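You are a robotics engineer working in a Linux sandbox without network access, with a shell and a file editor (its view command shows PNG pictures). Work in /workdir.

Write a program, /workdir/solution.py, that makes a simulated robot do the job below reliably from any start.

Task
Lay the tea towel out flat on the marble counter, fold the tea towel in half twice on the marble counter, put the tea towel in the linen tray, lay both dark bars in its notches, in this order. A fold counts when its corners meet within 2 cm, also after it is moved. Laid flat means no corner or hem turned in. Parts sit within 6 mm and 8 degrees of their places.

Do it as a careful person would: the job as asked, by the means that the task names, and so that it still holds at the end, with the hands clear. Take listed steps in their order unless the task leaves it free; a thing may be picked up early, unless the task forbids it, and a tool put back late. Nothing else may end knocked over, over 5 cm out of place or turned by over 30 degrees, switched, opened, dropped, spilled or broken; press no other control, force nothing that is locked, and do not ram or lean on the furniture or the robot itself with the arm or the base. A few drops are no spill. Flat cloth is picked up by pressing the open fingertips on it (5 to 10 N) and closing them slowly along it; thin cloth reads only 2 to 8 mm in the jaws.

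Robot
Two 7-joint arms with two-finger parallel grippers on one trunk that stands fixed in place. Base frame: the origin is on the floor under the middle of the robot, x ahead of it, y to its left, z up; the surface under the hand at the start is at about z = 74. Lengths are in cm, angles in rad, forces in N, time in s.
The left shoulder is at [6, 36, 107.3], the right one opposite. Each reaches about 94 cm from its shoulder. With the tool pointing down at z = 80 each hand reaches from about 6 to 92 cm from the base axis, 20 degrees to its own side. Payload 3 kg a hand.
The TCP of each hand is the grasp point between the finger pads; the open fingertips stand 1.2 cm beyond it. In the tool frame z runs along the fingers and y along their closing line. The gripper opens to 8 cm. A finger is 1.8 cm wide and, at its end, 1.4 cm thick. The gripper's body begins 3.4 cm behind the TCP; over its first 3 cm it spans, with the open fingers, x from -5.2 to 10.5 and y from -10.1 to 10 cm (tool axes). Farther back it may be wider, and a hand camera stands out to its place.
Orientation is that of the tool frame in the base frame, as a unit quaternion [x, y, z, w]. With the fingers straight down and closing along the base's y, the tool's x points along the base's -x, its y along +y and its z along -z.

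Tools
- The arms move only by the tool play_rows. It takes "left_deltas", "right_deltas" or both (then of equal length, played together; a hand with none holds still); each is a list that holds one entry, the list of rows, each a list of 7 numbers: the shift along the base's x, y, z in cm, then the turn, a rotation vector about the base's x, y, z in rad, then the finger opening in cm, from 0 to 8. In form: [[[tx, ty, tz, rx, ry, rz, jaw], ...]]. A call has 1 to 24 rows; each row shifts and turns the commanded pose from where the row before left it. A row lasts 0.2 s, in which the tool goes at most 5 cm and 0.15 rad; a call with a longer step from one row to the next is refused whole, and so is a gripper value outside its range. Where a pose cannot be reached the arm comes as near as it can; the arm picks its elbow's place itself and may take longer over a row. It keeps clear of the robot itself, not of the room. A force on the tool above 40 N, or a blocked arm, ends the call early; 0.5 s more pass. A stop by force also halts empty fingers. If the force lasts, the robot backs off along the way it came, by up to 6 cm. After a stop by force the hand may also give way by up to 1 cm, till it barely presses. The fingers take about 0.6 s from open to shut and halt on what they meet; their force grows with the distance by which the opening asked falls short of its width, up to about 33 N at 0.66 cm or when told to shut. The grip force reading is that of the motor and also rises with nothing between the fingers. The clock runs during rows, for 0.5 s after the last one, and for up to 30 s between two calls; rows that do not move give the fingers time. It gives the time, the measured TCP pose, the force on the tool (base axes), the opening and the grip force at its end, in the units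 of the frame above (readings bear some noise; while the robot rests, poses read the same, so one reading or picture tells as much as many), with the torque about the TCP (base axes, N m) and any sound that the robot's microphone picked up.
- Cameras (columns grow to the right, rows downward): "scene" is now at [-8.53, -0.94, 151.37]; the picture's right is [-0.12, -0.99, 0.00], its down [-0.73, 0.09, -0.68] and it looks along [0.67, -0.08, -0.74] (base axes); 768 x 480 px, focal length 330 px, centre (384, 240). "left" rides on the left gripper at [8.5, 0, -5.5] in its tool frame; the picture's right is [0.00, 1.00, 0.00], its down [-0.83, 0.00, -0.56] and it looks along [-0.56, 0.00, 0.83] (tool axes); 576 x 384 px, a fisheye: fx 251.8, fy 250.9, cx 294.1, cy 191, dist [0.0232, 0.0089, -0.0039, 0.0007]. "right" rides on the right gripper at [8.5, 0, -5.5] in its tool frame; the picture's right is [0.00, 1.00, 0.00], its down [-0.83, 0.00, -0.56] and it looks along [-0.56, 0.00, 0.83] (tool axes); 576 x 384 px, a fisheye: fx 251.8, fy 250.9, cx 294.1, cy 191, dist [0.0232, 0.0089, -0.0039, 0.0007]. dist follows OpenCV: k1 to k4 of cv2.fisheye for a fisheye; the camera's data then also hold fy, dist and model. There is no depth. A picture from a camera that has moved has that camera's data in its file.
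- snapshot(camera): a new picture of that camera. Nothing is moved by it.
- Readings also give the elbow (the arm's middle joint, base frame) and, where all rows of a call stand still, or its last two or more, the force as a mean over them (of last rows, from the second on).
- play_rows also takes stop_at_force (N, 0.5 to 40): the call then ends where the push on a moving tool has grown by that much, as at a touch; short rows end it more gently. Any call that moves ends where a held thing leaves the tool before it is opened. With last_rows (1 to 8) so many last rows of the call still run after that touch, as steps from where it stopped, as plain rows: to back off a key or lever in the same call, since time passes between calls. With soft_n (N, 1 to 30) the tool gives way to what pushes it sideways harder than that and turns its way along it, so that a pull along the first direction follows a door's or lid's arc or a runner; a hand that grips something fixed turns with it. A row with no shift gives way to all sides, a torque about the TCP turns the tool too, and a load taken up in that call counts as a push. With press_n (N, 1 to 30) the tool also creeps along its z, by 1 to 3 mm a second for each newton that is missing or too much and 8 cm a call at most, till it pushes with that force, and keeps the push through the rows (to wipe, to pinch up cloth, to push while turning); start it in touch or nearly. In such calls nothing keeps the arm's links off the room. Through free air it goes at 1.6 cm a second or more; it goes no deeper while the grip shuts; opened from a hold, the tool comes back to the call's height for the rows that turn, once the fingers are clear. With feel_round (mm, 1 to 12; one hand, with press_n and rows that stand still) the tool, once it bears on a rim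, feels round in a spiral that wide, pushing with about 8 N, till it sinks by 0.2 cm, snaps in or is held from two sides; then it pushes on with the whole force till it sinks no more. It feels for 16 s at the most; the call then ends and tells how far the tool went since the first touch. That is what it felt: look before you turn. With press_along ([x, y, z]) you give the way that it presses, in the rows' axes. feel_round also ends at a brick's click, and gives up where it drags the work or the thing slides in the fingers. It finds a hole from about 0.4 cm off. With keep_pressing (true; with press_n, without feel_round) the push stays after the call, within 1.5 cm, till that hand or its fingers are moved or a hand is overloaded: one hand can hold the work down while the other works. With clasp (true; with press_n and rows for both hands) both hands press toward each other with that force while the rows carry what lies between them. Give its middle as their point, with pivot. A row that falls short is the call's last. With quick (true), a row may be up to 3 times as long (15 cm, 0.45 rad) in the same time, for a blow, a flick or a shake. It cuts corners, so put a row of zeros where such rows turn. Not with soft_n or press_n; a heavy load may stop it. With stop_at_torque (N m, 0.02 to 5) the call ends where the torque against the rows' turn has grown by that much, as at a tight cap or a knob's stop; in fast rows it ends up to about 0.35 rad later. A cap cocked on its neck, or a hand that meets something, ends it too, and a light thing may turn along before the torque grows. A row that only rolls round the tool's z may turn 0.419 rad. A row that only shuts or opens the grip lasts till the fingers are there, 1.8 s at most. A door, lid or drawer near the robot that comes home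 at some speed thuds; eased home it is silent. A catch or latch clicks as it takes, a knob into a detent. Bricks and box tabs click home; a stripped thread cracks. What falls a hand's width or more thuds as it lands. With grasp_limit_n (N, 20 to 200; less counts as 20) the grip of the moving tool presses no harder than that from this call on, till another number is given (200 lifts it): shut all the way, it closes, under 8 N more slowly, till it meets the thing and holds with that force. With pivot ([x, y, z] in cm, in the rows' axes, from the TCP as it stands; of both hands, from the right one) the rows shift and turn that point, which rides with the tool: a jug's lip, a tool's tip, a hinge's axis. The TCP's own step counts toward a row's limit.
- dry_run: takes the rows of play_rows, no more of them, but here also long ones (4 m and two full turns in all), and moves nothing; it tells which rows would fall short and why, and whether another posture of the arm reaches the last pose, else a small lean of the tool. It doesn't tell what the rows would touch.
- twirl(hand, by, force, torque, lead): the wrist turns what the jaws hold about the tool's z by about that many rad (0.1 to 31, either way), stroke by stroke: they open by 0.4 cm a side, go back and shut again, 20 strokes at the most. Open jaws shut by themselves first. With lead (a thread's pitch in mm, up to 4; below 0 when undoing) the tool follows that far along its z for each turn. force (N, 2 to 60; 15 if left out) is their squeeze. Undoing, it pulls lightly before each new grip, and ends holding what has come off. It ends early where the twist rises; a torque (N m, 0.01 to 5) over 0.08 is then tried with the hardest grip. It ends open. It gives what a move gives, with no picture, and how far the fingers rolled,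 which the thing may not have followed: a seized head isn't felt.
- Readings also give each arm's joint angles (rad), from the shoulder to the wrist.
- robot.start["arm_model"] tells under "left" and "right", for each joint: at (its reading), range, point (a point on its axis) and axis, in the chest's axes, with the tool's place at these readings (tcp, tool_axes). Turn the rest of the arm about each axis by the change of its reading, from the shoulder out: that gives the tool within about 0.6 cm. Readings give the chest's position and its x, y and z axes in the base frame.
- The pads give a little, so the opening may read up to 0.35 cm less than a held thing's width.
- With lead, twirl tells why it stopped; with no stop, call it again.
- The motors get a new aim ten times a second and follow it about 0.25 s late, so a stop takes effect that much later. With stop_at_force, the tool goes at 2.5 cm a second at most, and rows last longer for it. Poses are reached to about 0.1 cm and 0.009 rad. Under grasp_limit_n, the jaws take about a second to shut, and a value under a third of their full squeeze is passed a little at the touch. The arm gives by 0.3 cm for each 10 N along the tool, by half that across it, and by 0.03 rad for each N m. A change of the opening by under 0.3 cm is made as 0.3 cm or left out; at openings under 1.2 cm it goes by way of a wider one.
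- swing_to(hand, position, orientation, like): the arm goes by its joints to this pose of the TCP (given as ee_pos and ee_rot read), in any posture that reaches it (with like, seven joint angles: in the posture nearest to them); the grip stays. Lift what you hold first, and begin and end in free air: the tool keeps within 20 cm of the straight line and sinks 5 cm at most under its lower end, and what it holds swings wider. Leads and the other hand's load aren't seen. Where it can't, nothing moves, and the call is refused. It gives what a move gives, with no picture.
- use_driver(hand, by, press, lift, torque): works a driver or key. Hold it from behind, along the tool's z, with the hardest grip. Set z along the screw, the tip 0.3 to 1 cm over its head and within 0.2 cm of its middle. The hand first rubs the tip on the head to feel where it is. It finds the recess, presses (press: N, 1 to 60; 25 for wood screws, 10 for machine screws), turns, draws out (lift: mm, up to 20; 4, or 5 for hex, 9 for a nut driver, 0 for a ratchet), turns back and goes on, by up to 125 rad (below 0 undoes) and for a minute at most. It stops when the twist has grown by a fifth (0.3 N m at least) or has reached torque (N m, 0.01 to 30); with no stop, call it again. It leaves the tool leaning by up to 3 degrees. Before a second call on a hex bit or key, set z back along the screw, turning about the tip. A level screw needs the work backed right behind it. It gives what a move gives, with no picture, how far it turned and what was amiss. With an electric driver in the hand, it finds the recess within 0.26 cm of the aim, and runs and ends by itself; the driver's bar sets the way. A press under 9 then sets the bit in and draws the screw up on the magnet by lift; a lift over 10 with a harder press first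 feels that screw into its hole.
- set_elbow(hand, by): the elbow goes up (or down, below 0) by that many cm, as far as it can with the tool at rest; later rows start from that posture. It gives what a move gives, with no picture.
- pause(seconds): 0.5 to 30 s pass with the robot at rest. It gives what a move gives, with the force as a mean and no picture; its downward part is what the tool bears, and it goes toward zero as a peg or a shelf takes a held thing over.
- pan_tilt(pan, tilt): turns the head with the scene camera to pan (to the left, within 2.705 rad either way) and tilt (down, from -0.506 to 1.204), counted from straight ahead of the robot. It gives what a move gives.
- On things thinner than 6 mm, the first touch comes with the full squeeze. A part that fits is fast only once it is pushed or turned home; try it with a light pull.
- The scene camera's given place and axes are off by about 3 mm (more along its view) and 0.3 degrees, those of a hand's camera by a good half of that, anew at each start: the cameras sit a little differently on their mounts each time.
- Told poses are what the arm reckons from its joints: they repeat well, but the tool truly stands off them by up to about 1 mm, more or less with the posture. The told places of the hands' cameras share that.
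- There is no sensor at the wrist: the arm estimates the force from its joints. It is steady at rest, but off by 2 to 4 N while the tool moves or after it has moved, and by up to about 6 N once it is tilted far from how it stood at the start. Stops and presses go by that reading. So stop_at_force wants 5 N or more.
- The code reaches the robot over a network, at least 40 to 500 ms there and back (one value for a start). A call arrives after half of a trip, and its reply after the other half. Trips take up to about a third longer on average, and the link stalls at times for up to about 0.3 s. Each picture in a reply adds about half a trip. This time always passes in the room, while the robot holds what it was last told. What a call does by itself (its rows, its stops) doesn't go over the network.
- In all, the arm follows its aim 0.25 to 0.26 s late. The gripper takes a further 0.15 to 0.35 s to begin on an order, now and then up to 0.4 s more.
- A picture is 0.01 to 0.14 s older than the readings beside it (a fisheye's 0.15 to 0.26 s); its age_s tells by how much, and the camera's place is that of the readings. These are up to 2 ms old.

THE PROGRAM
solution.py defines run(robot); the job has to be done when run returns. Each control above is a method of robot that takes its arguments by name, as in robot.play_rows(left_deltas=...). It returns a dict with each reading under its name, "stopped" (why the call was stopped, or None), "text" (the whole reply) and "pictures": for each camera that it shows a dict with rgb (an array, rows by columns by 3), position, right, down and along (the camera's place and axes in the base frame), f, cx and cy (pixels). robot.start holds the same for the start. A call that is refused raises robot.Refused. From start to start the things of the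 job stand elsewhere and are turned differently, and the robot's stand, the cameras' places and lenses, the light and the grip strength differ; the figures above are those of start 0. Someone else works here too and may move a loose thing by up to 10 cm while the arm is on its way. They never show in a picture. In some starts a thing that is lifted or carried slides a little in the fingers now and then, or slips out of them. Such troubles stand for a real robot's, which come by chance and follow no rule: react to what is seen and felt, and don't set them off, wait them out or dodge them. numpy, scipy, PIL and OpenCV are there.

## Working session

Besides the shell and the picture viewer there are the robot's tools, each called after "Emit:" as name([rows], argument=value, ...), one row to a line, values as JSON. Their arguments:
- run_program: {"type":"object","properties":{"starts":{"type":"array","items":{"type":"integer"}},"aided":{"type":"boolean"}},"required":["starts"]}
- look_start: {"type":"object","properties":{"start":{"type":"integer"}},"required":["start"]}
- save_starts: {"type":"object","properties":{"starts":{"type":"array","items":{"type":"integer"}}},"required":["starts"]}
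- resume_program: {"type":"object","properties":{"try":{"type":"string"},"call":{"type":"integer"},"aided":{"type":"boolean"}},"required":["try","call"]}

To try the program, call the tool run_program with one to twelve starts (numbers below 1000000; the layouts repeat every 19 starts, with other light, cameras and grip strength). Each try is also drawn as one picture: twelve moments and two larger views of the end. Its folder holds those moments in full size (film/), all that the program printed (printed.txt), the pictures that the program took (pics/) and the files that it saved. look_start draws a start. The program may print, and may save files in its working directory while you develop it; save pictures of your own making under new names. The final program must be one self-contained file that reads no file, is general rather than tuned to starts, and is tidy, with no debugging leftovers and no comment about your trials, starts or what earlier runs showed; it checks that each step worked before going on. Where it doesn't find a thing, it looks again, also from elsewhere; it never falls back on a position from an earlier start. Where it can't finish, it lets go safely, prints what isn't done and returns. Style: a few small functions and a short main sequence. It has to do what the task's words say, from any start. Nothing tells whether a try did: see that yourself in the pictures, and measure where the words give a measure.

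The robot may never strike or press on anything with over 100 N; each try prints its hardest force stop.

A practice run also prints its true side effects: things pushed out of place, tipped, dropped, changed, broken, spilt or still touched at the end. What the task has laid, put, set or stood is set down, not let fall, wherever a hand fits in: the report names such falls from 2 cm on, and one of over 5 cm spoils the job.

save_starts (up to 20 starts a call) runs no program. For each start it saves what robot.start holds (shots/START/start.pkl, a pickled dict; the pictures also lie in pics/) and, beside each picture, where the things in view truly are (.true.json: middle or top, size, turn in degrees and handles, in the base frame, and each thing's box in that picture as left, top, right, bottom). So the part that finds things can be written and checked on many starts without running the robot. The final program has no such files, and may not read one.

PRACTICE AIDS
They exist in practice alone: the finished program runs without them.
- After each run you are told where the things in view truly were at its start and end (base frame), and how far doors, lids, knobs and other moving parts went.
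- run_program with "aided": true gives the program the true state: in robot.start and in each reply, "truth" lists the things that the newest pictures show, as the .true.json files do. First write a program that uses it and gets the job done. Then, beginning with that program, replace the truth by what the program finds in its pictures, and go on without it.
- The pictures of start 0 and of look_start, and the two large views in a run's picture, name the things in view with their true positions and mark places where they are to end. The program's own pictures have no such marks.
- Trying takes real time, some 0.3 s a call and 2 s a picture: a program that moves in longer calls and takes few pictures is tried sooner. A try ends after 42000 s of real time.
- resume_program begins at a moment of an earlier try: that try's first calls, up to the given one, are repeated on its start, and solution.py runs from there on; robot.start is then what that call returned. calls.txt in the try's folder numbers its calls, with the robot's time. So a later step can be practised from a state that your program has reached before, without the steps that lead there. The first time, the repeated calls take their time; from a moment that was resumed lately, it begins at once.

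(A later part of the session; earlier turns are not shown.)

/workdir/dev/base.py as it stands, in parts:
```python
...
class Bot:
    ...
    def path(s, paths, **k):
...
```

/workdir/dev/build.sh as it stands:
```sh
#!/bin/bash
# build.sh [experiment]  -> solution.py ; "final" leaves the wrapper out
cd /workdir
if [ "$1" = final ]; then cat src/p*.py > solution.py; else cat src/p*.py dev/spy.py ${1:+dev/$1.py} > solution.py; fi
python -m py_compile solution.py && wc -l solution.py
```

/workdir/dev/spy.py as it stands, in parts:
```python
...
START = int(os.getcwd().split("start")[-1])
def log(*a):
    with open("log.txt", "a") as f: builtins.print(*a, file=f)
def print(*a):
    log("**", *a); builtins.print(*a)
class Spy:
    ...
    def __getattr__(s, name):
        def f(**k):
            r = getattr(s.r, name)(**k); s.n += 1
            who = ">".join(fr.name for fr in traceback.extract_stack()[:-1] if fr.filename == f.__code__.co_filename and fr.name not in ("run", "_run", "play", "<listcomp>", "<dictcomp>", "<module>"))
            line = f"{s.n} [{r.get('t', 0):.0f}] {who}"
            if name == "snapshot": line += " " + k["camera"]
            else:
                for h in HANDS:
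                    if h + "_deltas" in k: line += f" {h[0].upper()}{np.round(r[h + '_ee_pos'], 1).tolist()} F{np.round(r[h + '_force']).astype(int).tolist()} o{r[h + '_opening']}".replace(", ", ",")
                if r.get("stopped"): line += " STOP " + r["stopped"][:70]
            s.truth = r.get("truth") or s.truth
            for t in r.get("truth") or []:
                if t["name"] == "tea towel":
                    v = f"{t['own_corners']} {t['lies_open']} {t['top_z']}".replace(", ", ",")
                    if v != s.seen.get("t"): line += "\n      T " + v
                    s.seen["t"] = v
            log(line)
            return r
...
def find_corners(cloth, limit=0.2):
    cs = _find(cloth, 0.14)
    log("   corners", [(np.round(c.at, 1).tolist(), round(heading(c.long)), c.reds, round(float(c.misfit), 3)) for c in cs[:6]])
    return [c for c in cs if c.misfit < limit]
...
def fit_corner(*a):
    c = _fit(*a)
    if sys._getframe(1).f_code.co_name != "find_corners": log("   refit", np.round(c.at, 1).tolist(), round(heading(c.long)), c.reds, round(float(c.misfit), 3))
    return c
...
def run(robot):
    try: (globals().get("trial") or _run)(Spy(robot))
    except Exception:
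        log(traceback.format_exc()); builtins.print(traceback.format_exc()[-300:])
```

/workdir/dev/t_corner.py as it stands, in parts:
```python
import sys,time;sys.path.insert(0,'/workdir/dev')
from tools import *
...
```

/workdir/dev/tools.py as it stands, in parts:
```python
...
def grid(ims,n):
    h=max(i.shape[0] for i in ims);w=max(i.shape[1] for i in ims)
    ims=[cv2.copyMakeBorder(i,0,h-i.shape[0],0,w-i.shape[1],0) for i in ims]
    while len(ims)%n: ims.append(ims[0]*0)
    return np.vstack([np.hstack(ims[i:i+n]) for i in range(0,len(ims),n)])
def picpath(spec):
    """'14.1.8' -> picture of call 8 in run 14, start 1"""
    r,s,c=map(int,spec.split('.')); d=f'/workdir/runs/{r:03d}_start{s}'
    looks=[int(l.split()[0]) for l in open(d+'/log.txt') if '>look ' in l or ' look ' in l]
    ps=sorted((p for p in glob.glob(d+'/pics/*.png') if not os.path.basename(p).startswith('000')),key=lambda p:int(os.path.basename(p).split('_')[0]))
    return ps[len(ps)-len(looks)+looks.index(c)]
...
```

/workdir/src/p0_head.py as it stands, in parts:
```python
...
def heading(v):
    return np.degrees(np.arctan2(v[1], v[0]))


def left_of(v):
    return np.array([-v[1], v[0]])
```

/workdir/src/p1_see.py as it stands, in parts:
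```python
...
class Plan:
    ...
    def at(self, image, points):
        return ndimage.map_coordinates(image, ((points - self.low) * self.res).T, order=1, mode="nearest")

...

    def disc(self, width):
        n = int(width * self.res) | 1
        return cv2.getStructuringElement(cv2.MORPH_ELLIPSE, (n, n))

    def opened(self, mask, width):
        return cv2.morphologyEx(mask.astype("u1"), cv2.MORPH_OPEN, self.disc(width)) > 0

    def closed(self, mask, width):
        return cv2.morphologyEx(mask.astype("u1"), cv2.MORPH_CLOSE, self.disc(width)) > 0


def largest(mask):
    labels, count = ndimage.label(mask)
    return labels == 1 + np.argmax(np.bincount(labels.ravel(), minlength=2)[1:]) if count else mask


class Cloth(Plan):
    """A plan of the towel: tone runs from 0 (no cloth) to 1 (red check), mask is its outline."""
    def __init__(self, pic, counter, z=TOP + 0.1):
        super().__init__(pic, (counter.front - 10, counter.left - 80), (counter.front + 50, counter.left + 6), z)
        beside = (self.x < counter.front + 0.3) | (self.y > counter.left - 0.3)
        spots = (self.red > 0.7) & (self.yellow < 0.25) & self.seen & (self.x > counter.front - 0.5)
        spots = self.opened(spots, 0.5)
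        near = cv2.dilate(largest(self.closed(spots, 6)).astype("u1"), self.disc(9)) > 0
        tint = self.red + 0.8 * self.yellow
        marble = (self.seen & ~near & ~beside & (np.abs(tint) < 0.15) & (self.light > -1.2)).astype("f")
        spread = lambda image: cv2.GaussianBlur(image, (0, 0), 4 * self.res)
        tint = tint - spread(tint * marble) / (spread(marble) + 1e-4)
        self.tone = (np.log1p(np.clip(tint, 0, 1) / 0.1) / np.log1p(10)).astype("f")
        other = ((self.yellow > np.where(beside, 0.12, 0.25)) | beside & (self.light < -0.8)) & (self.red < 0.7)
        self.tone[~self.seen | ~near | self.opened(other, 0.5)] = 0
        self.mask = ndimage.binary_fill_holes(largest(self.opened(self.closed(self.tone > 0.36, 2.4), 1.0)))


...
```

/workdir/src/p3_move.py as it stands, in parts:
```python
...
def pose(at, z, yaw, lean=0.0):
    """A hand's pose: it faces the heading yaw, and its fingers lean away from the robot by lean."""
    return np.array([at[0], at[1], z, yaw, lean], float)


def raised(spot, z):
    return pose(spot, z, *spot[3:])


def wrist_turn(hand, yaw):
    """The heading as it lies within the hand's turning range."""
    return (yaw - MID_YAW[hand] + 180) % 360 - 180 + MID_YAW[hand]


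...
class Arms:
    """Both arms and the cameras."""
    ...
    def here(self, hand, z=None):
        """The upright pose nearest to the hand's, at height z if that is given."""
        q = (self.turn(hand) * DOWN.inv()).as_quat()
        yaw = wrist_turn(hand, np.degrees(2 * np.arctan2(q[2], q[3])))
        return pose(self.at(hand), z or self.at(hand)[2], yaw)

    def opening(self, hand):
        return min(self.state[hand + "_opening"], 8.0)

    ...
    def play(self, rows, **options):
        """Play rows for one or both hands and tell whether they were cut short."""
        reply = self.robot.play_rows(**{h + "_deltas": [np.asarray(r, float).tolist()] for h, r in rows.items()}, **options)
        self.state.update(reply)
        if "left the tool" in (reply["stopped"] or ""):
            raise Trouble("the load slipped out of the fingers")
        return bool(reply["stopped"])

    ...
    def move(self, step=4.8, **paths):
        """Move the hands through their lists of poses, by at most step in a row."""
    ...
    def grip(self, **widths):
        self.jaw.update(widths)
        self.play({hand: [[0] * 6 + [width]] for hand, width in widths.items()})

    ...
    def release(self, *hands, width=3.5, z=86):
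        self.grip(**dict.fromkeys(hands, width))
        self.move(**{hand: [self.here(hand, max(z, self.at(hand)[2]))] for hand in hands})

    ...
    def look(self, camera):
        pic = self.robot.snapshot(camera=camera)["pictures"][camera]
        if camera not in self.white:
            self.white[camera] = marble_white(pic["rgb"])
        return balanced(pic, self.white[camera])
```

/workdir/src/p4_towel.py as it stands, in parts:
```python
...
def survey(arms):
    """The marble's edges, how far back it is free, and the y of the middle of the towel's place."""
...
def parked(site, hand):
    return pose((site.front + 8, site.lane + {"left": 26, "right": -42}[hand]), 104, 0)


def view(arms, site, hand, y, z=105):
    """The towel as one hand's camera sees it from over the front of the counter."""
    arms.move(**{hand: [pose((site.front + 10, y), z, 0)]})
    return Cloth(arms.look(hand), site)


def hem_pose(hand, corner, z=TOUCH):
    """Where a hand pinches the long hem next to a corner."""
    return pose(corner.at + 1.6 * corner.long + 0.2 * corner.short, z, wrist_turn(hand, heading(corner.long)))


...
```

View /workdir/v/a.png

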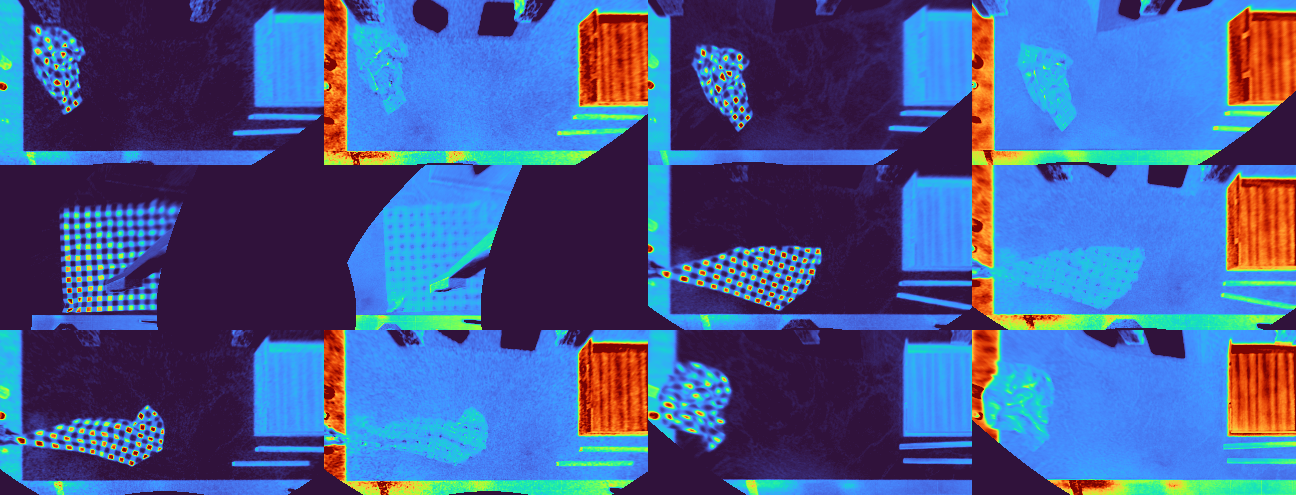

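```bash
cd /workdir; python - <<'E'
p='src/p1_see.py'; s=open(p).read()
old=s[s.index('        spots = (self.red > 0.7)'):s.index('        tint = self.red + 0.8')]
s=s.replace(old,'''        checks = self.opened((self.red > 0.55) & (self.yellow < 0.25) & self.seen & ~beside, 0.5)
        near = self.grown(largest(self.grown(checks, 5)), 4.5)
''')
s=s.replace('''    def opened(self, mask, width):
        return cv2.morphologyEx(mask.astype("u1"), cv2.MORPH_OPEN, self.disc(width)) > 0

    def closed(self, mask, width):
        return cv2.morphologyEx(mask.astype("u1"), cv2.MORPH_CLOSE, self.disc(width)) > 0
''','''    def grown(self, mask, width):
        n = int(width * self.res) | 1
        return cv2.dilate(mask.astype("u1"), cv2.getStructuringElement(cv2.MORPH_ELLIPSE, (n, n))) > 0

    def opened(self, mask, width):
        return self.grown(~self.grown(~mask, width), width)

    def closed(self, mask, width):
        return ~self.opened(~mask, width)
''')
s=s.replace('''    def disc(self, width):
        n = int(width * self.res) | 1
        return cv2.getStructuringElement(cv2.MORPH_ELLIPSE, (n, n))

''','')
open(p,'w').write(s)
p='dev/spy.py'; s=open(p).read()
s=s.replace('''not in ("run", "_run", "play",''','''not in ("run", "_run", "play", "trial", "spread", "take_long_hem", "pinch_corners",''')
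s=s.replace('''    log("**", *a); builtins.print(*a)''','''    log("**", *a)''')
s=s.replace('''log(traceback.format_exc()); builtins.print(traceback.format_exc()[-300:])''','''log("** " + traceback.format_exc()[-400:].replace("\\n", " "))''')
open(p,'w').write(s)
E
cat > dev/x2.py <<'E'
CLEAR, SPAN, TRIES = 0.092, 41.5, 4
#        width inside tilt sweep last
V = {"A": (4.4, .2, 0, 0, 1.4), "B": (6, 1, 0, 0, 1.4), "C": (6, 1, 2, 1, 1.4), "D": (5, 3, 0, 0, 1.4), "E": (5.5, .75, 0, 0, 0), "F": (5, 1, 2.5, 0, 1.4)}
def trial(robot):
    arms = Arms(robot)
    site = survey(arms)
    arms.move(right=[parked(site, "right")])
    c = find_corners(view(arms, site, "left", site.lane + 12))[0]
    for n in range(9):
        name = "ABCDEF"[(n + START) % 6]; w, inside, tilt, sweep, last = V[name]
        arms.jaw["left"] = w
        arms.move(left=[hem_pose("left", c, 87)])
        cloth = Cloth(arms.look("left"), site)
        T = np.array([t for t in robot.truth if t["name"] == "tea towel"][0]["own_corners"])[0]
        c = fit_corner(cloth, T[:2], *c[1:4])
        spot = pose(c.at + 1.8 * c.long + inside * c.short, 76.1, wrist_turn("left", heading(c.long)))
        rows = arms.rows({"left": [raised(spot, 78.5)]}, 4)["left"]
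        twist = np.r_[-left_of(c.short), 0] * np.radians(tilt) / 2
        rows += [[0, 0, -1.4, *twist, w], [0, 0, -1.0, *twist, w]]
        arms.play({"left": rows})
        widths = np.linspace(w, last, round((w - last) / .7) + 1)[1:]
        d = c.short * sweep * (w - last) / 2 / len(widths)
        stop = arms.play({"left": [[0] * 6 + [w]] * 4 + [[*d, 0, 0, 0, 0, j] for j in widths]}, press_n=7)
        z, f, t0 = arms.at("left")[2], arms.state["left_force"][2], arms.state["t"]
        try:
            arms.grip(left=0); o1 = arms.opening("left"); t1 = arms.state["t"] - t0
            arms.move(step=2.5, left=[arms.here("left", 82)])
        except Trouble as e: o1 = t1 = -1
        arms.look("left")
        T = np.array([t for t in robot.truth if t["name"] == "tea towel"][0]["own_corners"])[0] - arms.at("left")
        print("RES", name, f"fit {c.misfit:.3f} z {z:.2f} f {f:.0f} {'STOP' if stop else ''} o {o1} {arms.opening('left')} t {t1:.0f} rel", np.round([T[:2] @ c.long, T[:2] @ c.short, T[2]], 1).tolist(), arms.state["left_joint angles"] if stop else "")
        back = pose(c.at + 1.8 * c.long + (w / 2 + inside - .3) * c.short, 76.3, spot[3])
        arms.move(step=2, left=[back]); arms.release("left", width=4)
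E
dev/build.sh x2
```

```text
745 solution.py
```

Emit:
run_program(starts=[0,1,3,5,7,8,10,15], aided=true)

```text
start 0: the program ran to its end; ended at 158 s after 98 calls; force stops 0; side effects: none; picture: runs/015_start0/film.png
truly, at the start (base frame, cm): tea towel middle [66.6, 24.0, 76.1], its own corners [[51.0, 19.4, 74.1], [65.8, 16.9, 74.1], [74.7, 32.6, 74.1], [68.4, 25.5, 81.4]], 22% lying open; marble counter top [75.0, -9.0, 74.0], turned 90.0 degrees; linen tray top [73.5, -47.0, 74.8], turned -90.0 degrees; dark bar middle [51.5, -42.7, 74.8], turned -93.0 degrees; dark bar middle [56.5, -46.5, 74.8], turned -92.0 degrees; wing nut middle [55.0, 47.5, 75.2], turned -120.0 degrees; thick washer middle [66.5, 48.5, 74.4], turned -90.0 degrees; pusher block middle [74.0, 47.5, 75.8], turned -90.0 degrees; linen tray middle [73.5, -47.0, 76.3], turned -90.0 degrees; wing nut middle [59.5, 54.5, 75.2], turned -70.0 degrees
truly, at the end (base frame, cm): tea towel middle [65.9, 22.1, 75.5], its own corners [[52.2, 17.5, 75.1], [66.5, 15.3, 74.1], [74.4, 33.0, 74.1], [67.7, 24.7, 79.9]], 25% lying open; marble counter top [75.0, -9.0, 74.0], turned 90.0 degrees; linen tray top [73.5, -47.0, 74.8], turned -90.0 degrees; dark bar middle [51.5, -42.7, 74.8], turned -93.0 degrees; dark bar middle [56.5, -46.5, 74.8], turned -92.0 degrees; wing nut middle [55.0, 47.5, 75.2], turned -120.0 degrees; thick washer middle [66.5, 48.5, 74.4], turned -90.0 degrees; pusher block middle [74.0, 47.5, 75.8], turned -90.0 degrees; wing nut middle [59.5, 54.5, 75.2], turned -70.0 degrees; linen tray middle [73.5, -47.0, 76.3], turned -90.0 degrees; thick washer middle [67.5, 55.0, 74.4], turned -90.0 degrees; follower disc middle [78.0, 55.0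, 75.8], turned -90.0 degrees
truly, parts that move: blue mailer left inner wall turns from 90 (shut) to 0 (open) degrees: -0 at the start, -0 to -0 on the way, -0 at the end; blue mailer left front ear turns from 90 (shut) to 0 (open) degrees: -0 at the start, -0 to -0 on the way, -0 at the end

start 1: the program ran to its end; ended at 183 s after 98 calls; force stops 0; side effects: none; picture: runs/015_start1/film.png
truly, at the start (base frame, cm): tea towel middle [62.6, 39.8, 76.1], its own corners [[47.0, 38.2, 74.1], [60.8, 33.1, 74.1], [70.7, 47.9, 74.1], [62.8, 39.2, 79.0]], 21% lying open; marble counter top [64.9, 1.0, 74.0], turned 90.0 degrees; linen tray top [63.5, -37.0, 74.8], turned -90.0 degrees; dark bar middle [41.1, -30.4, 74.8], turned -88.0 degrees; dark bar middle [45.8, -35.5, 74.8], turned -91.0 degrees; linen tray middle [63.5, -37.0, 76.3], turned -90.0 degrees; mailer leaflet middle [78.6, 12.8, 88.7], turned -93.0 degrees; pusher block middle [64.0, 57.5, 75.8], turned -90.0 degrees; thick washer middle [56.5, 58.5, 74.4], turned -90.0 degrees; hopper lid middle [70.5, -58.3, 74.7], turned -90.0 degrees; wing nut middle [45.0, 57.5, 75.2], turned -120.0 degrees
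truly, at the end (base frame, cm): tea towel middle [59.4, 39.0, 75.2], its own corners [[46.2, 29.2, 74.1], [60.4, 30.8, 74.2], [71.0, 48.4, 74.1], [48.6, 52.9, 74.1]], 34% lying open; marble counter top [64.9, 1.0, 74.0], turned 90.0 degrees; linen tray top [63.5, -37.0, 74.8], turned -90.0 degrees; dark bar middle [41.1, -30.4, 74.8], turned -88.0 degrees; dark bar middle [45.8, -35.5, 74.8], turned -91.0 degrees; wing nut middle [45.0, 57.5, 75.2], turned -120.0 degrees; thick washer middle [56.5, 58.5, 74.4], turned -90.0 degrees; pusher block middle [64.0, 57.5, 75.8], turned -90.0 degrees; wing nut middle [49.5, 64.5, 75.2], turned -70.0 degrees; thick washer middle [57.5, 65.0, 74.4], turned -90.0 degrees; follower disc middle [68.0, 65.0, 75.8], turned -90.0 degrees; linen tray middle [63.5, -37.0, 76.3], turned -90.0 degrees; mailer leaflet middle [78.6, 12.8, 88.7], turned -93.0 degrees
truly, parts that move: blue mailer left inner wall turns from 90 (shut) to 0 (open) degrees: -0 at the start, -0 to -0 on the way, -0 at the end; blue mailer left outer wall turns from 90 (shut) to 0 (open) degrees: -0 at the start, -0 to -0 on the way, -0 at the end; blue mailer left front ear turns from 90 (shut) to 0 (open) degrees: -0 at the start, -0 to -0 on the way, -0 at the end

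start 3: the program ran to its end; ended at 148 s after 98 calls; force stops 0; side effects: none; picture: runs/015_start3/film.png
truly, at the start (base frame, cm): tea towel middle [62.3, 28.4, 76.2], its own corners [[47.6, 22.1, 74.1], [62.6, 21.6, 74.1], [68.8, 38.5, 74.1], [63.6, 25.6, 79.7]], 22% lying open; marble counter top [70.0, -9.0, 74.0], turned 90.0 degrees; linen tray top [68.5, -47.0, 74.8], turned -90.0 degrees; dark bar middle [43.6, -43.6, 74.8], turned -92.0 degrees; dark bar middle [49.4, -45.6, 74.8], turned -79.0 degrees; linen tray middle [68.5, -47.0, 76.3], turned -90.0 degrees
truly, at the end (base frame, cm): tea towel middle [61.6, 30.0, 75.5], its own corners [[49.7, 32.3, 74.2], [62.5, 20.5, 74.1], [70.7, 39.4, 74.1], [62.8, 29.2, 77.6]], 27% lying open; marble counter top [70.0, -9.0, 74.0], turned 90.0 degrees; linen tray top [68.5, -47.0, 74.8], turned -90.0 degrees; dark bar middle [43.6, -43.6, 74.8], turned -92.0 degrees; dark bar middle [49.4, -45.6, 74.8], turned -79.0 degrees; wing nut middle [50.0, 47.5, 75.2], turned -120.0 degrees; thick washer middle [61.5, 48.5, 74.4], turned -90.0 degrees; pusher block middle [69.0, 47.5, 75.8], turned -90.0 degrees; wing nut middle [54.5, 54.5, 75.2], turned -70.0 degrees; thick washer middle [62.5, 55.0, 74.4], turned -90.0 degrees; follower disc middle [73.0, 55.0, 75.8], turned -90.0 degrees; linen tray middle [68.5, -47.0, 76.3], turned -90.0 degrees; press bar middle [48.5, 70.0, 74.9], turned -88.0 degrees; press base middle [65.0, 71.0, 81.6], turned -90.0 degrees

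start 5: the program ran to its end; ended at 152 s after 98 calls; force stops 0; side effects: none; picture: runs/015_start5/film.png
truly, at the start (base frame, cm): tea towel middle [70.6, 23.6, 76.0], its own corners [[55.2, 24.0, 74.1], [67.8, 17.2, 74.1], [82.7, 29.5, 74.1], [75.1, 29.5, 75.4]], 21% lying open; marble counter top [75.0, -9.0, 74.0], turned 90.0 degrees; linen tray top [73.5, -47.0, 74.8], turned -90.0 degrees; dark bar middle [50.3, -46.6, 74.8], turned -90.0 degrees; dark bar middle [55.4, -50.1, 74.8], turned 94.0 degrees; mailer leaflet middle [93.9, 4.0, 88.7], turned -86.0 degrees; linen tray middle [73.5, -47.0, 76.3], turned -90.0 degrees; wing nut middle [55.0, 47.5, 75.2], turned -120.0 degrees
truly, at the end (base frame, cm): tea towel middle [68.3, 21.5, 75.4], its own corners [[53.4, 16.5, 74.3], [67.5, 13.7, 74.1], [82.7, 29.8, 74.1], [64.5, 35.2, 74.2]], 28% lying open; marble counter top [75.0, -9.0, 74.0], turned 90.0 degrees; linen tray top [73.5, -47.0, 74.8], turned -90.0 degrees; dark bar middle [50.3, -46.6, 74.8], turned -90.0 degrees; dark bar middle [55.4, -50.1, 74.8], turned 94.0 degrees; wing nut middle [55.0, 47.5, 75.2], turned -120.0 degrees; thick washer middle [66.5, 48.5, 74.4], turned -90.0 degrees; pusher block middle [74.0, 47.5, 75.8], turned -90.0 degrees; mailer leaflet middle [93.9, 4.0, 88.7], turned -86.0 degrees; wing nut middle [59.5, 54.5, 75.2], turned -70.0 degrees; linen tray middle [73.5, -47.0, 76.3], turned -90.0 degrees; thick washer middle [67.5, 55.0, 74.4], turned -90.0 degrees; follower disc middle [78.0, 55.0, 75.8], turned -90.0 degrees
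truly, parts that move: blue mailer left front ear turns from 90 (shut) to 0 (open) degrees: -0 at the start, -0 to -0 on the way, -0 at the end; blue mailer left outer wall turns from 90 (shut) to 0 (open) degrees: -0 at the start, -0 to -0 on the way, -0 at the end; blue mailer front wall turns from 90 (shut) to 0 (open) degrees: -0 at the start, -0 to -0 on the way, -0 at the end

start 7: the program ran to its end; ended at 162 s after 98 calls; force stops 0; side effects: none; picture: runs/015_start7/film.png
truly, at the start (base frame, cm): tea towel middle [57.1, 19.9, 76.0], its own corners [[41.4, 24.2, 74.1], [53.5, 14.0, 74.1], [69.8, 21.6, 74.1], [62.9, 31.0, 74.1]], 24% lying open; marble counter top [60.0, -14.0, 74.0], turned 90.0 degrees; linen tray top [58.5, -52.0, 74.8], turned -90.0 degrees; dark bar middle [34.4, -50.7, 74.8], turned -100.0 degrees; dark bar middle [40.2, -51.5, 74.8], turned -90.0 degrees; linen tray middle [58.5, -52.0, 76.3], turned -90.0 degrees
truly, at the end (base frame, cm): tea towel middle [57.4, 21.1, 75.5], its own corners [[49.4, 26.9, 74.1], [49.8, 15.3, 74.1], [70.5, 21.5, 74.1], [64.4, 34.9, 74.1]], 28% lying open; marble counter top [60.0, -14.0, 74.0], turned 90.0 degrees; linen tray top [58.5, -52.0, 74.8], turned -90.0 degrees; dark bar middle [34.4, -50.7, 74.8], turned -100.0 degrees; dark bar middle [40.2, -51.5, 74.8], turned -90.0 degrees; pusher block middle [59.0, 42.5, 75.8], turned -90.0 degrees; thick washer middle [51.5, 43.5, 74.4], turned -90.0 degrees; wing nut middle [40.0, 42.5, 75.2], turned -120.0 degrees; thick washer middle [52.5, 50.0, 74.4], turned -90.0 degrees; wing nut middle [44.5, 49.5, 75.2], turned -70.0 degrees; follower disc middle [63.0, 50.0, 75.8], turned -90.0 degrees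; press base middle [55.0, 66.0, 81.6], turned -90.0 degrees; press bar middle [38.5, 65.0, 74.9], turned -88.0 degrees; linen tray middle [58.5, -52.0, 76.3], turned -90.0 degrees
truly, parts that move: blue mailer left front ear turns from 90 (shut) to 0 (open) degrees: -0 at the start, -0 to -0 on the way, -0 at the end

start 8: the program ran to its end; ended at 166 s after 92 calls; force stops 0; side effects: tea towel is still touched; picture: runs/015_start8/film.png
truly, at the start (base frame, cm): tea towel middle [64.1, 29.6, 76.4], its own corners [[49.0, 34.7, 74.1], [59.4, 24.3, 74.2], [76.2, 32.4, 74.1], [62.6, 24.4, 78.0]], 20% lying open; marble counter top [69.9, -4.0, 74.0], turned 90.0 degrees; linen tray top [68.5, -42.0, 74.8], turned -90.0 degrees; dark bar middle [44.0, -40.4, 74.8], turned -94.0 degrees; dark bar middle [50.0, -38.5, 74.8], turned -91.0 degrees; mailer leaflet middle [83.2, 5.1, 88.7], turned -91.0 degrees; linen tray middle [68.5, -42.0, 76.3], turned -90.0 degrees
truly, at the end (base frame, cm): tea towel middle [64.0, 28.7, 75.2], its own corners [[60.2, 32.3, 75.8], [58.6, 21.9, 74.1], [76.5, 33.6, 74.1], [62.9, 26.6, 78.8]], 23% lying open; marble counter top [69.9, -4.0, 74.0], turned 90.0 degrees; linen tray top [68.5, -42.0, 74.8], turned -90.0 degrees; dark bar middle [44.0, -40.4, 74.8], turned -94.0 degrees; dark bar middle [50.0, -38.5, 74.8], turned -91.0 degrees; thick washer middle [61.5, 53.5, 74.4], turned -90.0 degrees; pusher block middle [69.0, 52.5, 75.8], turned -90.0 degrees; wing nut middle [50.0, 52.5, 75.2], turned -120.0 degrees; wing nut middle [54.5, 59.5, 75.2], turned -70.0 degrees; thick washer middle [62.5, 60.0, 74.4], turned -90.0 degrees; follower disc middle [73.0, 60.0, 75.8],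 turned -90.0 degrees; mailer leaflet middle [83.2, 5.1, 88.7], turned -91.0 degrees; linen tray middle [68.5, -42.0, 76.3], turned -90.0 degrees; press base middle [65.0, 76.0, 81.6], turned -90.0 degrees; press bar middle [48.5, 75.0, 74.9], turned -88.0 degrees
truly, parts that move: blue mailer left inner wall turns from 90 (shut) to 0 (open) degrees: -0 at the start, -0 to -0 on the way, -0 at the end

start 10: the program ran to its end; ended at 6 s after 8 calls; force stops 0; side effects: none; picture: runs/015_start10/film.png
truly, at the start (base frame, cm): tea towel middle [63.5, 40.9, 75.9], its own corners [[47.8, 39.8, 74.1], [59.5, 34.5, 74.1], [73.6, 47.8, 74.1], [64.0, 48.0, 74.3]], 23% lying open; marble counter top [74.9, 1.0, 74.0], turned 90.0 degrees; linen tray top [73.5, -37.0, 74.8], turned -90.0 degrees; dark bar middle [47.9, -31.1, 74.8], turned -93.0 degrees; dark bar middle [55.3, -25.4, 74.8], turned 82.0 degrees; linen tray middle [73.5, -37.0, 76.3], turned -90.0 degrees; mailer leaflet middle [92.6, 14.0, 88.7], turned -85.0 degrees
truly, at the end (base frame, cm): tea towel middle [63.5, 40.9, 75.9], its own corners [[47.8, 39.8, 74.1], [59.5, 34.5, 74.1], [73.6, 47.8, 74.1], [64.0, 48.0, 74.3]], 23% lying open; marble counter top [74.9, 1.0, 74.0], turned 90.0 degrees; linen tray top [73.5, -37.0, 74.8], turned -90.0 degrees; dark bar middle [47.9, -31.1, 74.8], turned -93.0 degrees; dark bar middle [55.3, -25.4, 74.8], turned 82.0 degrees; linen tray middle [73.5, -37.0, 76.3], turned -90.0 degrees; grounds drawer middle [56.4, -62.8, 76.3], turned -90.0 degrees; mailer leaflet middle [92.6, 14.0, 88.7], turned -85.0 degrees; copper hopper middle [70.5, -62.8, 76.3], turned -90.0 degrees

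start 15: the program ran to its end; ended at 192 s after 98 calls; force stops 0; side effects: none; picture: runs/015_start15/film.png
truly, at the start (base frame, cm): tea towel middle [73.4, 42.6, 76.2], its own corners [[57.6, 40.1, 74.1], [70.2, 35.9, 74.1], [83.6, 50.1, 74.1], [77.6, 47.2, 78.1]], 21% lying open; marble counter top [79.9, 6.0, 74.0], turned 90.0 degrees; linen tray top [78.5, -32.0, 74.8], turned -90.0 degrees; dark bar middle [55.4, -19.7, 74.8], turned -96.0 degrees; dark bar middle [61.2, -32.0, 74.8], turned -91.0 degrees; linen tray middle [78.5, -32.0, 76.3], turned -90.0 degrees; grounds drawer middle [61.4, -57.8, 76.3], turned -90.0 degrees; wing nut middle [60.0, 62.5, 75.2], turned -120.0 degrees
truly, at the end (base frame, cm): tea towel middle [69.8, 44.0, 75.2], its own corners [[55.9, 47.5, 76.7], [68.2, 34.2, 74.1], [84.3, 50.2, 74.1], [70.5, 53.0, 74.7]], 33% lying open; marble counter top [79.9, 6.0, 74.0], turned 90.0 degrees; linen tray top [78.5, -32.0, 74.8], turned -90.0 degrees; dark bar middle [55.4, -19.7, 74.8], turned -96.0 degrees; dark bar middle [61.2, -32.0, 74.8], turned -91.0 degrees; wing nut middle [60.0, 62.5, 75.2], turned -120.0 degrees; thick washer middle [71.5, 63.5, 74.4], turned -90.0 degrees; wing nut middle [64.5, 69.5, 75.2], turned -70.0 degrees; pusher block middle [79.0, 62.5, 75.8], turned -90.0 degrees; thick washer middle [72.5, 70.0, 74.4], turned -90.0 degrees; linen tray middle [78.5, -32.0, 76.3], turned -90.0 degrees; follower disc middle [83.0, 70.0, 75.8], turned -90.0 degrees; press bar middle [58.5, 85.0, 74.9], turned -88.0 degrees
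truly, parts that move: blue mailer left inner wall turns from 90 (shut) to 0 (open) degrees: -0 at the start, -0 to -0 on the way, -0 at the end; blue mailer left outer wall turns from 90 (shut) to 0 (open) degrees: -0 at the start, -0 to -0 on the way, -0 at the end; blue mailer left front ear turns from 90 (shut) to 0 (open) degrees: -0 at the start, -0 to -0 on the way, -0 at the end
```

```bash
cd /workdir; for s in 0 1 3 5 7 8 10 15; do grep -h "^\*\*" runs/015_start$s/log.txt | sed "s/\*\* RES //" | awk -v s=$s '{print $0, "s" s "#" NR}'; done | sort -s -k1,1 | sed 's/, /,/g' | cut -c1-150
```

```text
** ry: (globals().get("trial") or _run)(Spy(robot))          ~~~~~~~~~~~~~~~~~~~~~~~~~~~~~~~~^^^^^^^^^^^^   File "solution.py",line 735,in trial     s
** Traceback (most recent call last):   File "solution.py",line 710,in run     try: (globals().get("trial") or _run)(Spy(robot))          ~~~~~~~~~~~~
A fit 0.069 z 75.41 f 7  o 0.74 0.29 t 2 rel [-1.4,-0.9,-2.1]  s0#1
A fit 0.155 z 75.61 f 6  o 0.49 0.26 t 6 rel [-1.6,-0.5,-2.0]  s0#7
A fit 0.249 z 75.39 f 7  o 0.41 0.41 t 6 rel [-0.4,-0.1,-0.8]  s1#6
A fit 0.192 z 75.68 f 7  o 0.33 0.33 t 1 rel [-1.2,0.6,-0.0]  s3#4
A fit 0.143 z 75.43 f 9  o 0.25 0.25 t 2 rel [-2.2,-0.1,-1.2]  s5#2
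A fit 0.218 z 75.51 f 8  o 1.01 0.34 t 2 rel [-2.4,-1.0,-0.6]  s5#8
A fit 0.262 z 75.46 f 6  o 0.43 0.43 t 6 rel [1.7,-0.5,-7.6]  s7#6
A fit 0.171 z 75.65 f 7  o 0.27 0.27 t 2 rel [-1.5,-0.3,-1.6]  s8#5
A fit 0.206 z 75.56 f 7  o 0.63 0.44 t 6 rel [-0.8,0.3,-0.1]  s15#4
B fit 0.144 z 75.46 f 8  o 0.25 0.25 t 1 rel [-2.0,-0.4,-0.1]  s0#2
B fit 0.181 z 75.42 f 6  o 0.97 0.53 t 2 rel [-1.5,-0.5,0.1]  s0#8
B fit 0.089 z 75.56 f 8  o 0.0 0.0 t 1 rel [-0.4,-3.8,-7.6]  s1#1
B fit 0.260 z 75.39 f 8  o 0.64 0.23 t 6 rel [0.6,-0.1,0.5]  s1#7
B fit 0.185 z 75.52 f 6  o 0.46 0.46 t 2 rel [-0.6,0.0,1.2]  s3#5
B fit 0.148 z 75.42 f 5  o 1.01 1.01 t 2 rel [-1.7,0.0,-1.5]  s5#3
B fit 0.189 z 75.53 f 7  o 0.67 0.5 t 6 rel [-2.0,0.2,-1.2]  s5#9
B fit 0.064 z 75.40 f 8  o 0.41 0.24 t 6 rel [-1.4,-0.5,-1.2]  s7#1
B fit 0.309 z 75.49 f 7  o 0.32 0.32 t 6 rel [0.8,0.5,-6.5]  s7#7
B fit 0.225 z 75.49 f 8  o 0.61 0.37 t 6 rel [-1.3,-0.2,-1.5]  s8#6
B fit 0.205 z 75.37 f 7  o 0.44 0.44 t 1 rel [-1.8,0.5,0.2]  s15#5
C fit 0.148 z 75.41 f 7  o 0.43 0.25 t 6 rel [-2.4,-1.0,0.3]  s0#3
C fit 0.177 z 75.42 f 6  o 0.48 0.43 t 1 rel [-1.8,-0.5,-0.3]  s0#9
C fit 0.104 z 75.61 f 6  o 0.28 0.28 t 6 rel [-0.9,-0.2,-1.1]  s1#2
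C fit 0.243 z 75.32 f 6  o 0.57 0.39 t 6 rel [-2.0,-0.1,-0.9]  s1#8
C fit 0.170 z 75.38 f 6  o 0.69 0.66 t 6 rel [-2.1,1.6,0.0]  s3#6
C fit 0.143 z 75.36 f 7  o 0.28 0.28 t 2 rel [-1.4,0.0,-1.1]  s5#4
C fit 0.168 z 75.60 f 8  o 0.46 0.3 t 6 rel [-3.0,-2.1,-0.7]  s7#2
C fit 0.389 z 75.72 f 6  o 0.73 0.51 t 6 rel [-4.7,2.3,-0.1]  s7#8
C fit 0.066 z 75.35 f 6  o 0.61 0.26 t 6 rel [-1.9,-0.6,-1.2]  s8#1
C fit 0.258 z 75.71 f 8  o 0.77 0.73 t 6 rel [-1.6,-0.7,-0.3]  s8#7
C fit 0.202 z 75.41 f 6  o 0.51 0.48 t 6 rel [-0.9,0.2,1.0]  s15#6
D fit 0.162 z 75.48 f 8  o 0.39 0.36 t 2 rel [-2.9,-0.6,0.1]  s0#4
D fit 0.152 z 75.71 f 8  o -1 0.0 t -1 rel [-0.6,-4.8,-7.5]  s1#3
D fit 0.229 z 75.56 f 8  o 0.41 0.18 t 6 rel [-0.9,-5.6,-7.5]  s1#9
D fit 0.078 z 75.71 f 6  o 0.26 0.26 t 2 rel [-2.4,-1.6,-2.3]  s3#1
D fit 0.138 z 75.59 f 7  o 0.4 0.4 t 6 rel [-0.6,0.4,-0.3]  s3#7
D fit 0.142 z 75.47 f 6  o 1.15 1.12 t 2 rel [-1.1,0.8,-4.5]  s5#5
D fit 0.148 z 75.64 f 7  o 0.41 0.35 t 6 rel [-1.2,-1.0,-2.2]  s7#3
D fit 0.177 z 75.56 f 10  o 0.22 0.22 t 2 rel [-0.2,-1.9,-6.7]  s7#9
D fit 0.147 z 75.55 f 8  o 0.65 0.24 t 1 rel [-1.8,-0.2,-3.6]  s8#2
D fit 0.272 z 75.85 f 6  o 0.61 0.37 t 6 rel [-2.3,-2.3,-2.0]  s8#8
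D fit 0.071 z 75.67 f 7  o 0.54 0.29 t 6 rel [-2.1,-1.2,-3.5]  s15#1
D fit 0.222 z 75.47 f 7  o 0.63 0.53 t 6 rel [-0.5,0.2,0.8]  s15#7
E fit 0.129 z 75.50 f 7  o 0.65 0.36 t 1 rel [-2.1,-0.4,-0.3]  s0#5
E fit 0.075 z 75.47 f 5  o 0.23 0.23 t 1 rel [-1.2,-0.2,-1.4]  s1#4
E fit 0.141 z 75.76 f 7  o 0.26 0.26 t 1 rel [-2.0,-1.1,-2.9]  s3#2
E fit 0.197 z 75.40 f 6  o 0.4 0.4 t 1 rel [-1.8,1.2,0.1]  s3#8
E fit 0.173 z 75.51 f 8  o 1.12 0.5 t 1 rel [-1.6,0.1,-1.0]  s5#6
E fit 0.236 z 75.68 f 6  o 0.32 0.32 t 1 rel [-2.7,0.9,-1.3]  s7#4
E fit 0.200 z 75.48 f 7  o 0.42 0.27 t 1 rel [-1.2,-0.6,-1.5]  s8#3
E fit 0.075 z 75.41 f 7  o 0.9 0.27 t 1 rel [-1.5,-0.3,-0.4]  s15#2
E fit 0.210 z 75.42 f 7  o 0.78 0.75 t 1 rel [0.5,-0.6,0.8]  s15#8
F fit 0.224 z 75.59 f 8  o 1.07 1.04 t 1 rel [-1.8,0.1,-6.5]  s0#6
F fit 0.223 z 75.33 f 1  o 0.37 0.35 t 6 rel [-0.5,0.0,-0.2]  s1#5
F fit 0.183 z 75.70 f 7  o 0.36 0.36 t 2 rel [-1.7,-0.0,-0.2]  s3#3
F fit 0.171 z 75.48 f 7  o 0.69 0.33 t 6 rel [-2.1,0.6,-1.5]  s3#9
F fit 0.068 z 75.41 f 10  o 0.45 0.25 t 6 rel [-1.8,-0.5,-1.0]  s5#1
F fit 0.199 z 75.34 f 8  o 0.81 0.48 t 1 rel [-0.9,-0.3,0.5]  s5#7
F fit 0.238 z 75.42 f 7  o 0.35 0.32 t 2 rel [-1.0,0.4,0.0]  s7#5
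F fit 0.197 z 75.68 f 6  o 0.68 0.39 t 2 rel [-1.3,-0.8,-0.8]  s8#4
F fit 0.140 z 75.47 f 7  o 0.9 0.87 t 2 rel [-2.4,0.0,0.8]  s15#3
F fit 0.180 z 75.61 f 6  o 0.51 0.46 t 6 rel [-2.5,1.3,-0.2]  s15#9
```

```bash
cd /workdir; tail -3 runs/015_start10/log.txt | cut -c1-420; tail -2 runs/015_start8/log.txt | cut -c1-420; grep -h "corners" runs/015_start*/log.txt | cut -c1-130; python dev/t_corner.py rt 15.10.8 15.1.8 15.1.10 15.0.19 2>&1 | tail -1
```

```text
8 [0] view>look left
   corners []
** Traceback (most recent call last):   File "solution.py", line 710, in run     try: (globals().get("trial") or _run)(Spy(robot))          ~~~~~~~~~~~~~~~~~~~~~~~~~~~~~~~~^^^^^^^^^^^^   File "solution.py", line 720, in trial     c = find_corners(view(arms, site, "left", site.lane + 12))[0]         ~~~~~~~~~~~~~~~~~~~~~~~~~~~~~~~~~~~~~~~~~~~~~~~~~~~~~~^^^ IndexError: list index out of range 
      T [[60.2,32.3,75.8],[58.6,21.9,74.1],[76.5,33.6,74.1],[62.9,26.6,78.8]] 0.23 79.4
** ry: (globals().get("trial") or _run)(Spy(robot))          ~~~~~~~~~~~~~~~~~~~~~~~~~~~~~~~~^^^^^^^^^^^^   File "solution.py", line 735, in trial     stop = arms.play({"left": [[0] * 6 + [w]] * 4 + [[*d, 0, 0, 0, 0, j] for j in widths]}, press_n=7)   File "solution.py", line 368, in play     raise Trouble("the load slipped out of the fingers") <run_path>.Trouble: the load slipped out of the fingers 
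   corners [([50.9, 19.4], -44, (0, 1), 0.047), ([56.9, 13.9], 27, (1, 0), 0.064), ([80.7, 32.7], 168, (0, 0), 0.069), ([77.2, 16.
   corners [([46.4, 38.1], -55, (0, 1), 0.065), ([50.4, 31.2], 26, (0, 0), 0.091), ([77.8, 48.3], 170, (0, 0), 0.091), ([67.7, 29.
   corners []
** Traceback (most recent call last):   File "solution.py", line 710, in run     try: (globals().get("trial") or _run)(Spy(robot))
   corners [([57.7, 39.9], -49, (0, 1), 0.041), ([62.8, 34.0], 130, (0, 1), 0.074), ([89.9, 49.0], 160, (0, 0), 0.088), ([81.0, 33
   corners [([47.5, 21.9], -36, (0, 1), 0.037), ([75.6, 38.9], 177, (0, 0), 0.056), ([54.2, 17.3], 35, (1, 0), 0.064), ([78.1, 29.
   corners [([55.2, 23.8], -61, (0, 1), 0.05), ([59.1, 17.2], 122, (0, 1), 0.073), ([74.3, 11.9], 25, (0, 0), 0.123), ([66.9, 31.9
   corners [([41.4, 24.3], -72, (0, 1), 0.042), ([74.1, 18.2], 139, (0, 0), 0.077), ([43.8, 17.0], 107, (0, 1), 0.083), ([66.1, 31
   corners [([48.6, 34.7], -71, (0, 1), 0.061), ([80.9, 29.7], 143, (1, 0), 0.136)]
ValueError: 19 is not in list
```

View /workdir/v/a.png

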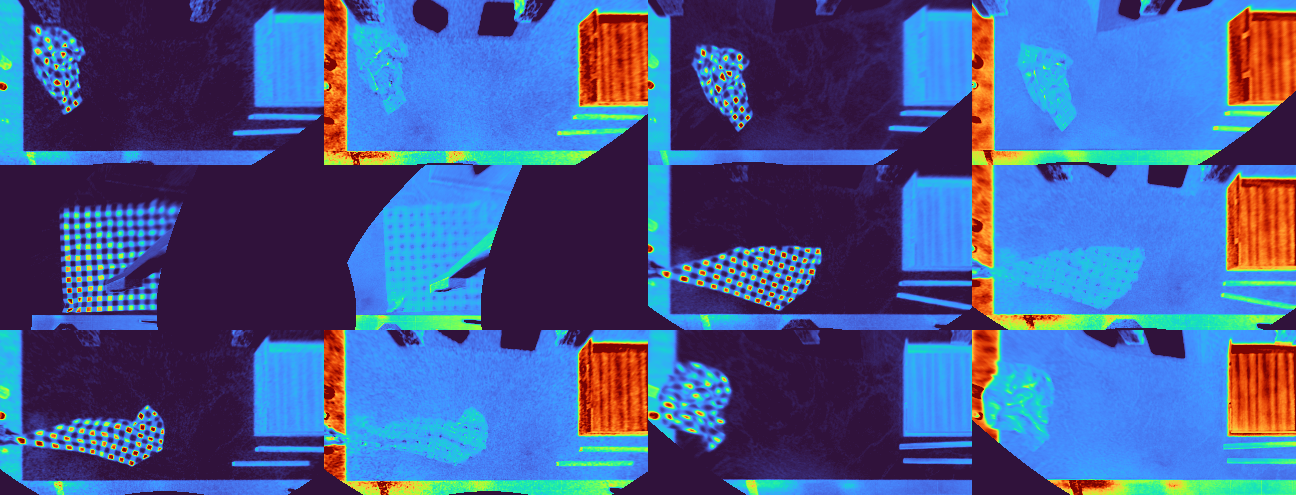

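```bash
cd /workdir; head -8 runs/015_start10/log.txt | grep -v "  T" | cut -c1-150; rm v/a.png; python dev/t_corner.py rt 15.10.8 15.1.8 15.3.8 15.0.8 2>&1 | tail -1
```

```text
1 [0] survey>look scene
2 [1] survey>move L[54.7,23.3,107.0] F[0,0,0] o7.99 R[54.7,-20.8,106.9] F[2,0,-1] o7.99
3 [2] survey>rest
4 [0] survey>look left
5 [0] survey>look right
6 [4] move R[52.9,-34.3,104.0] F[0,2,-1] o7.99
7 [5] view>move L[55.0,19.7,105.0] F[-1,0,0] o7.99
```

View /workdir/v/a.png

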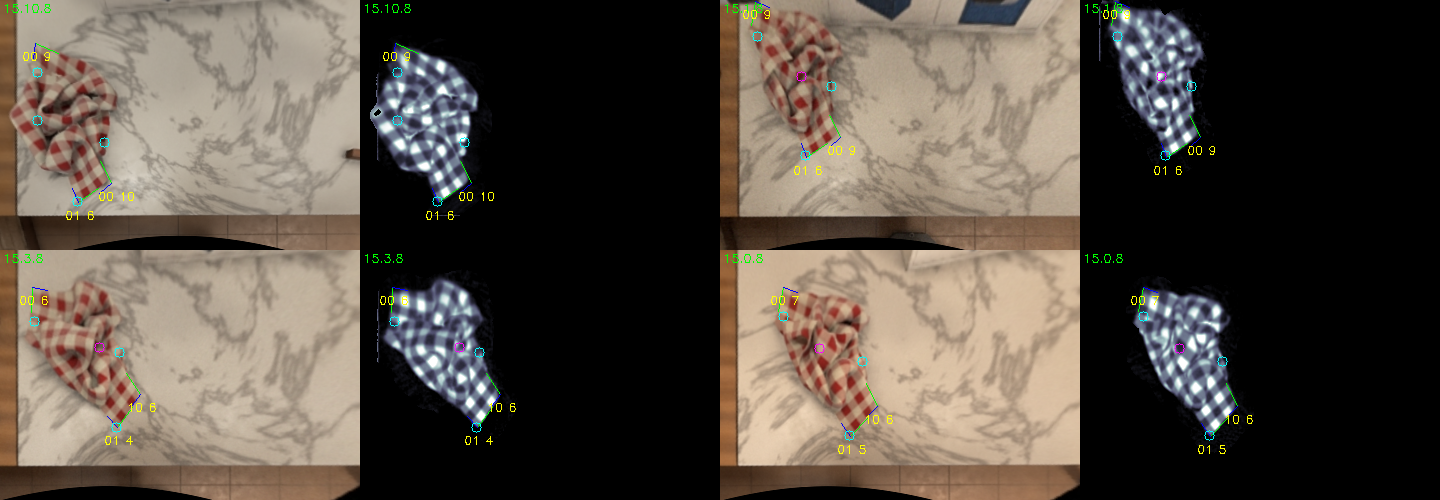

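```bash
cd /workdir; python - <<'E'
import sys;sys.path.insert(0,'/workdir/dev')
from tools import *
ims=[]
for s,n,t in ((8,1,'C'),(5,1,'F'),(15,2,'E'),(1,4,'E'),(0,1,'A'),(7,1,'B')):
    looks=[int(l.split()[0]) for l in open(f'runs/015_start{s}/log.txt') if '>look ' in l or ' look ' in l][4:]
    for k in (2*n-1,2*n):
        im=cv2.imread(picpath(f'15.{s}.{looks[k]}'))
        im=cv2.resize(im[190:350,200:390] if k%2 else im[110:270,200:390],None,fx=1.25,fy=1.25); cv2.putText(im,f'{t} s{s}',(3,12),0,.45,(0,255,0),1); ims.append(im)
cv2.imwrite('v/a.png',grid(ims[::2]+ims[1::2],6))
E
```

```text
(no output)
```

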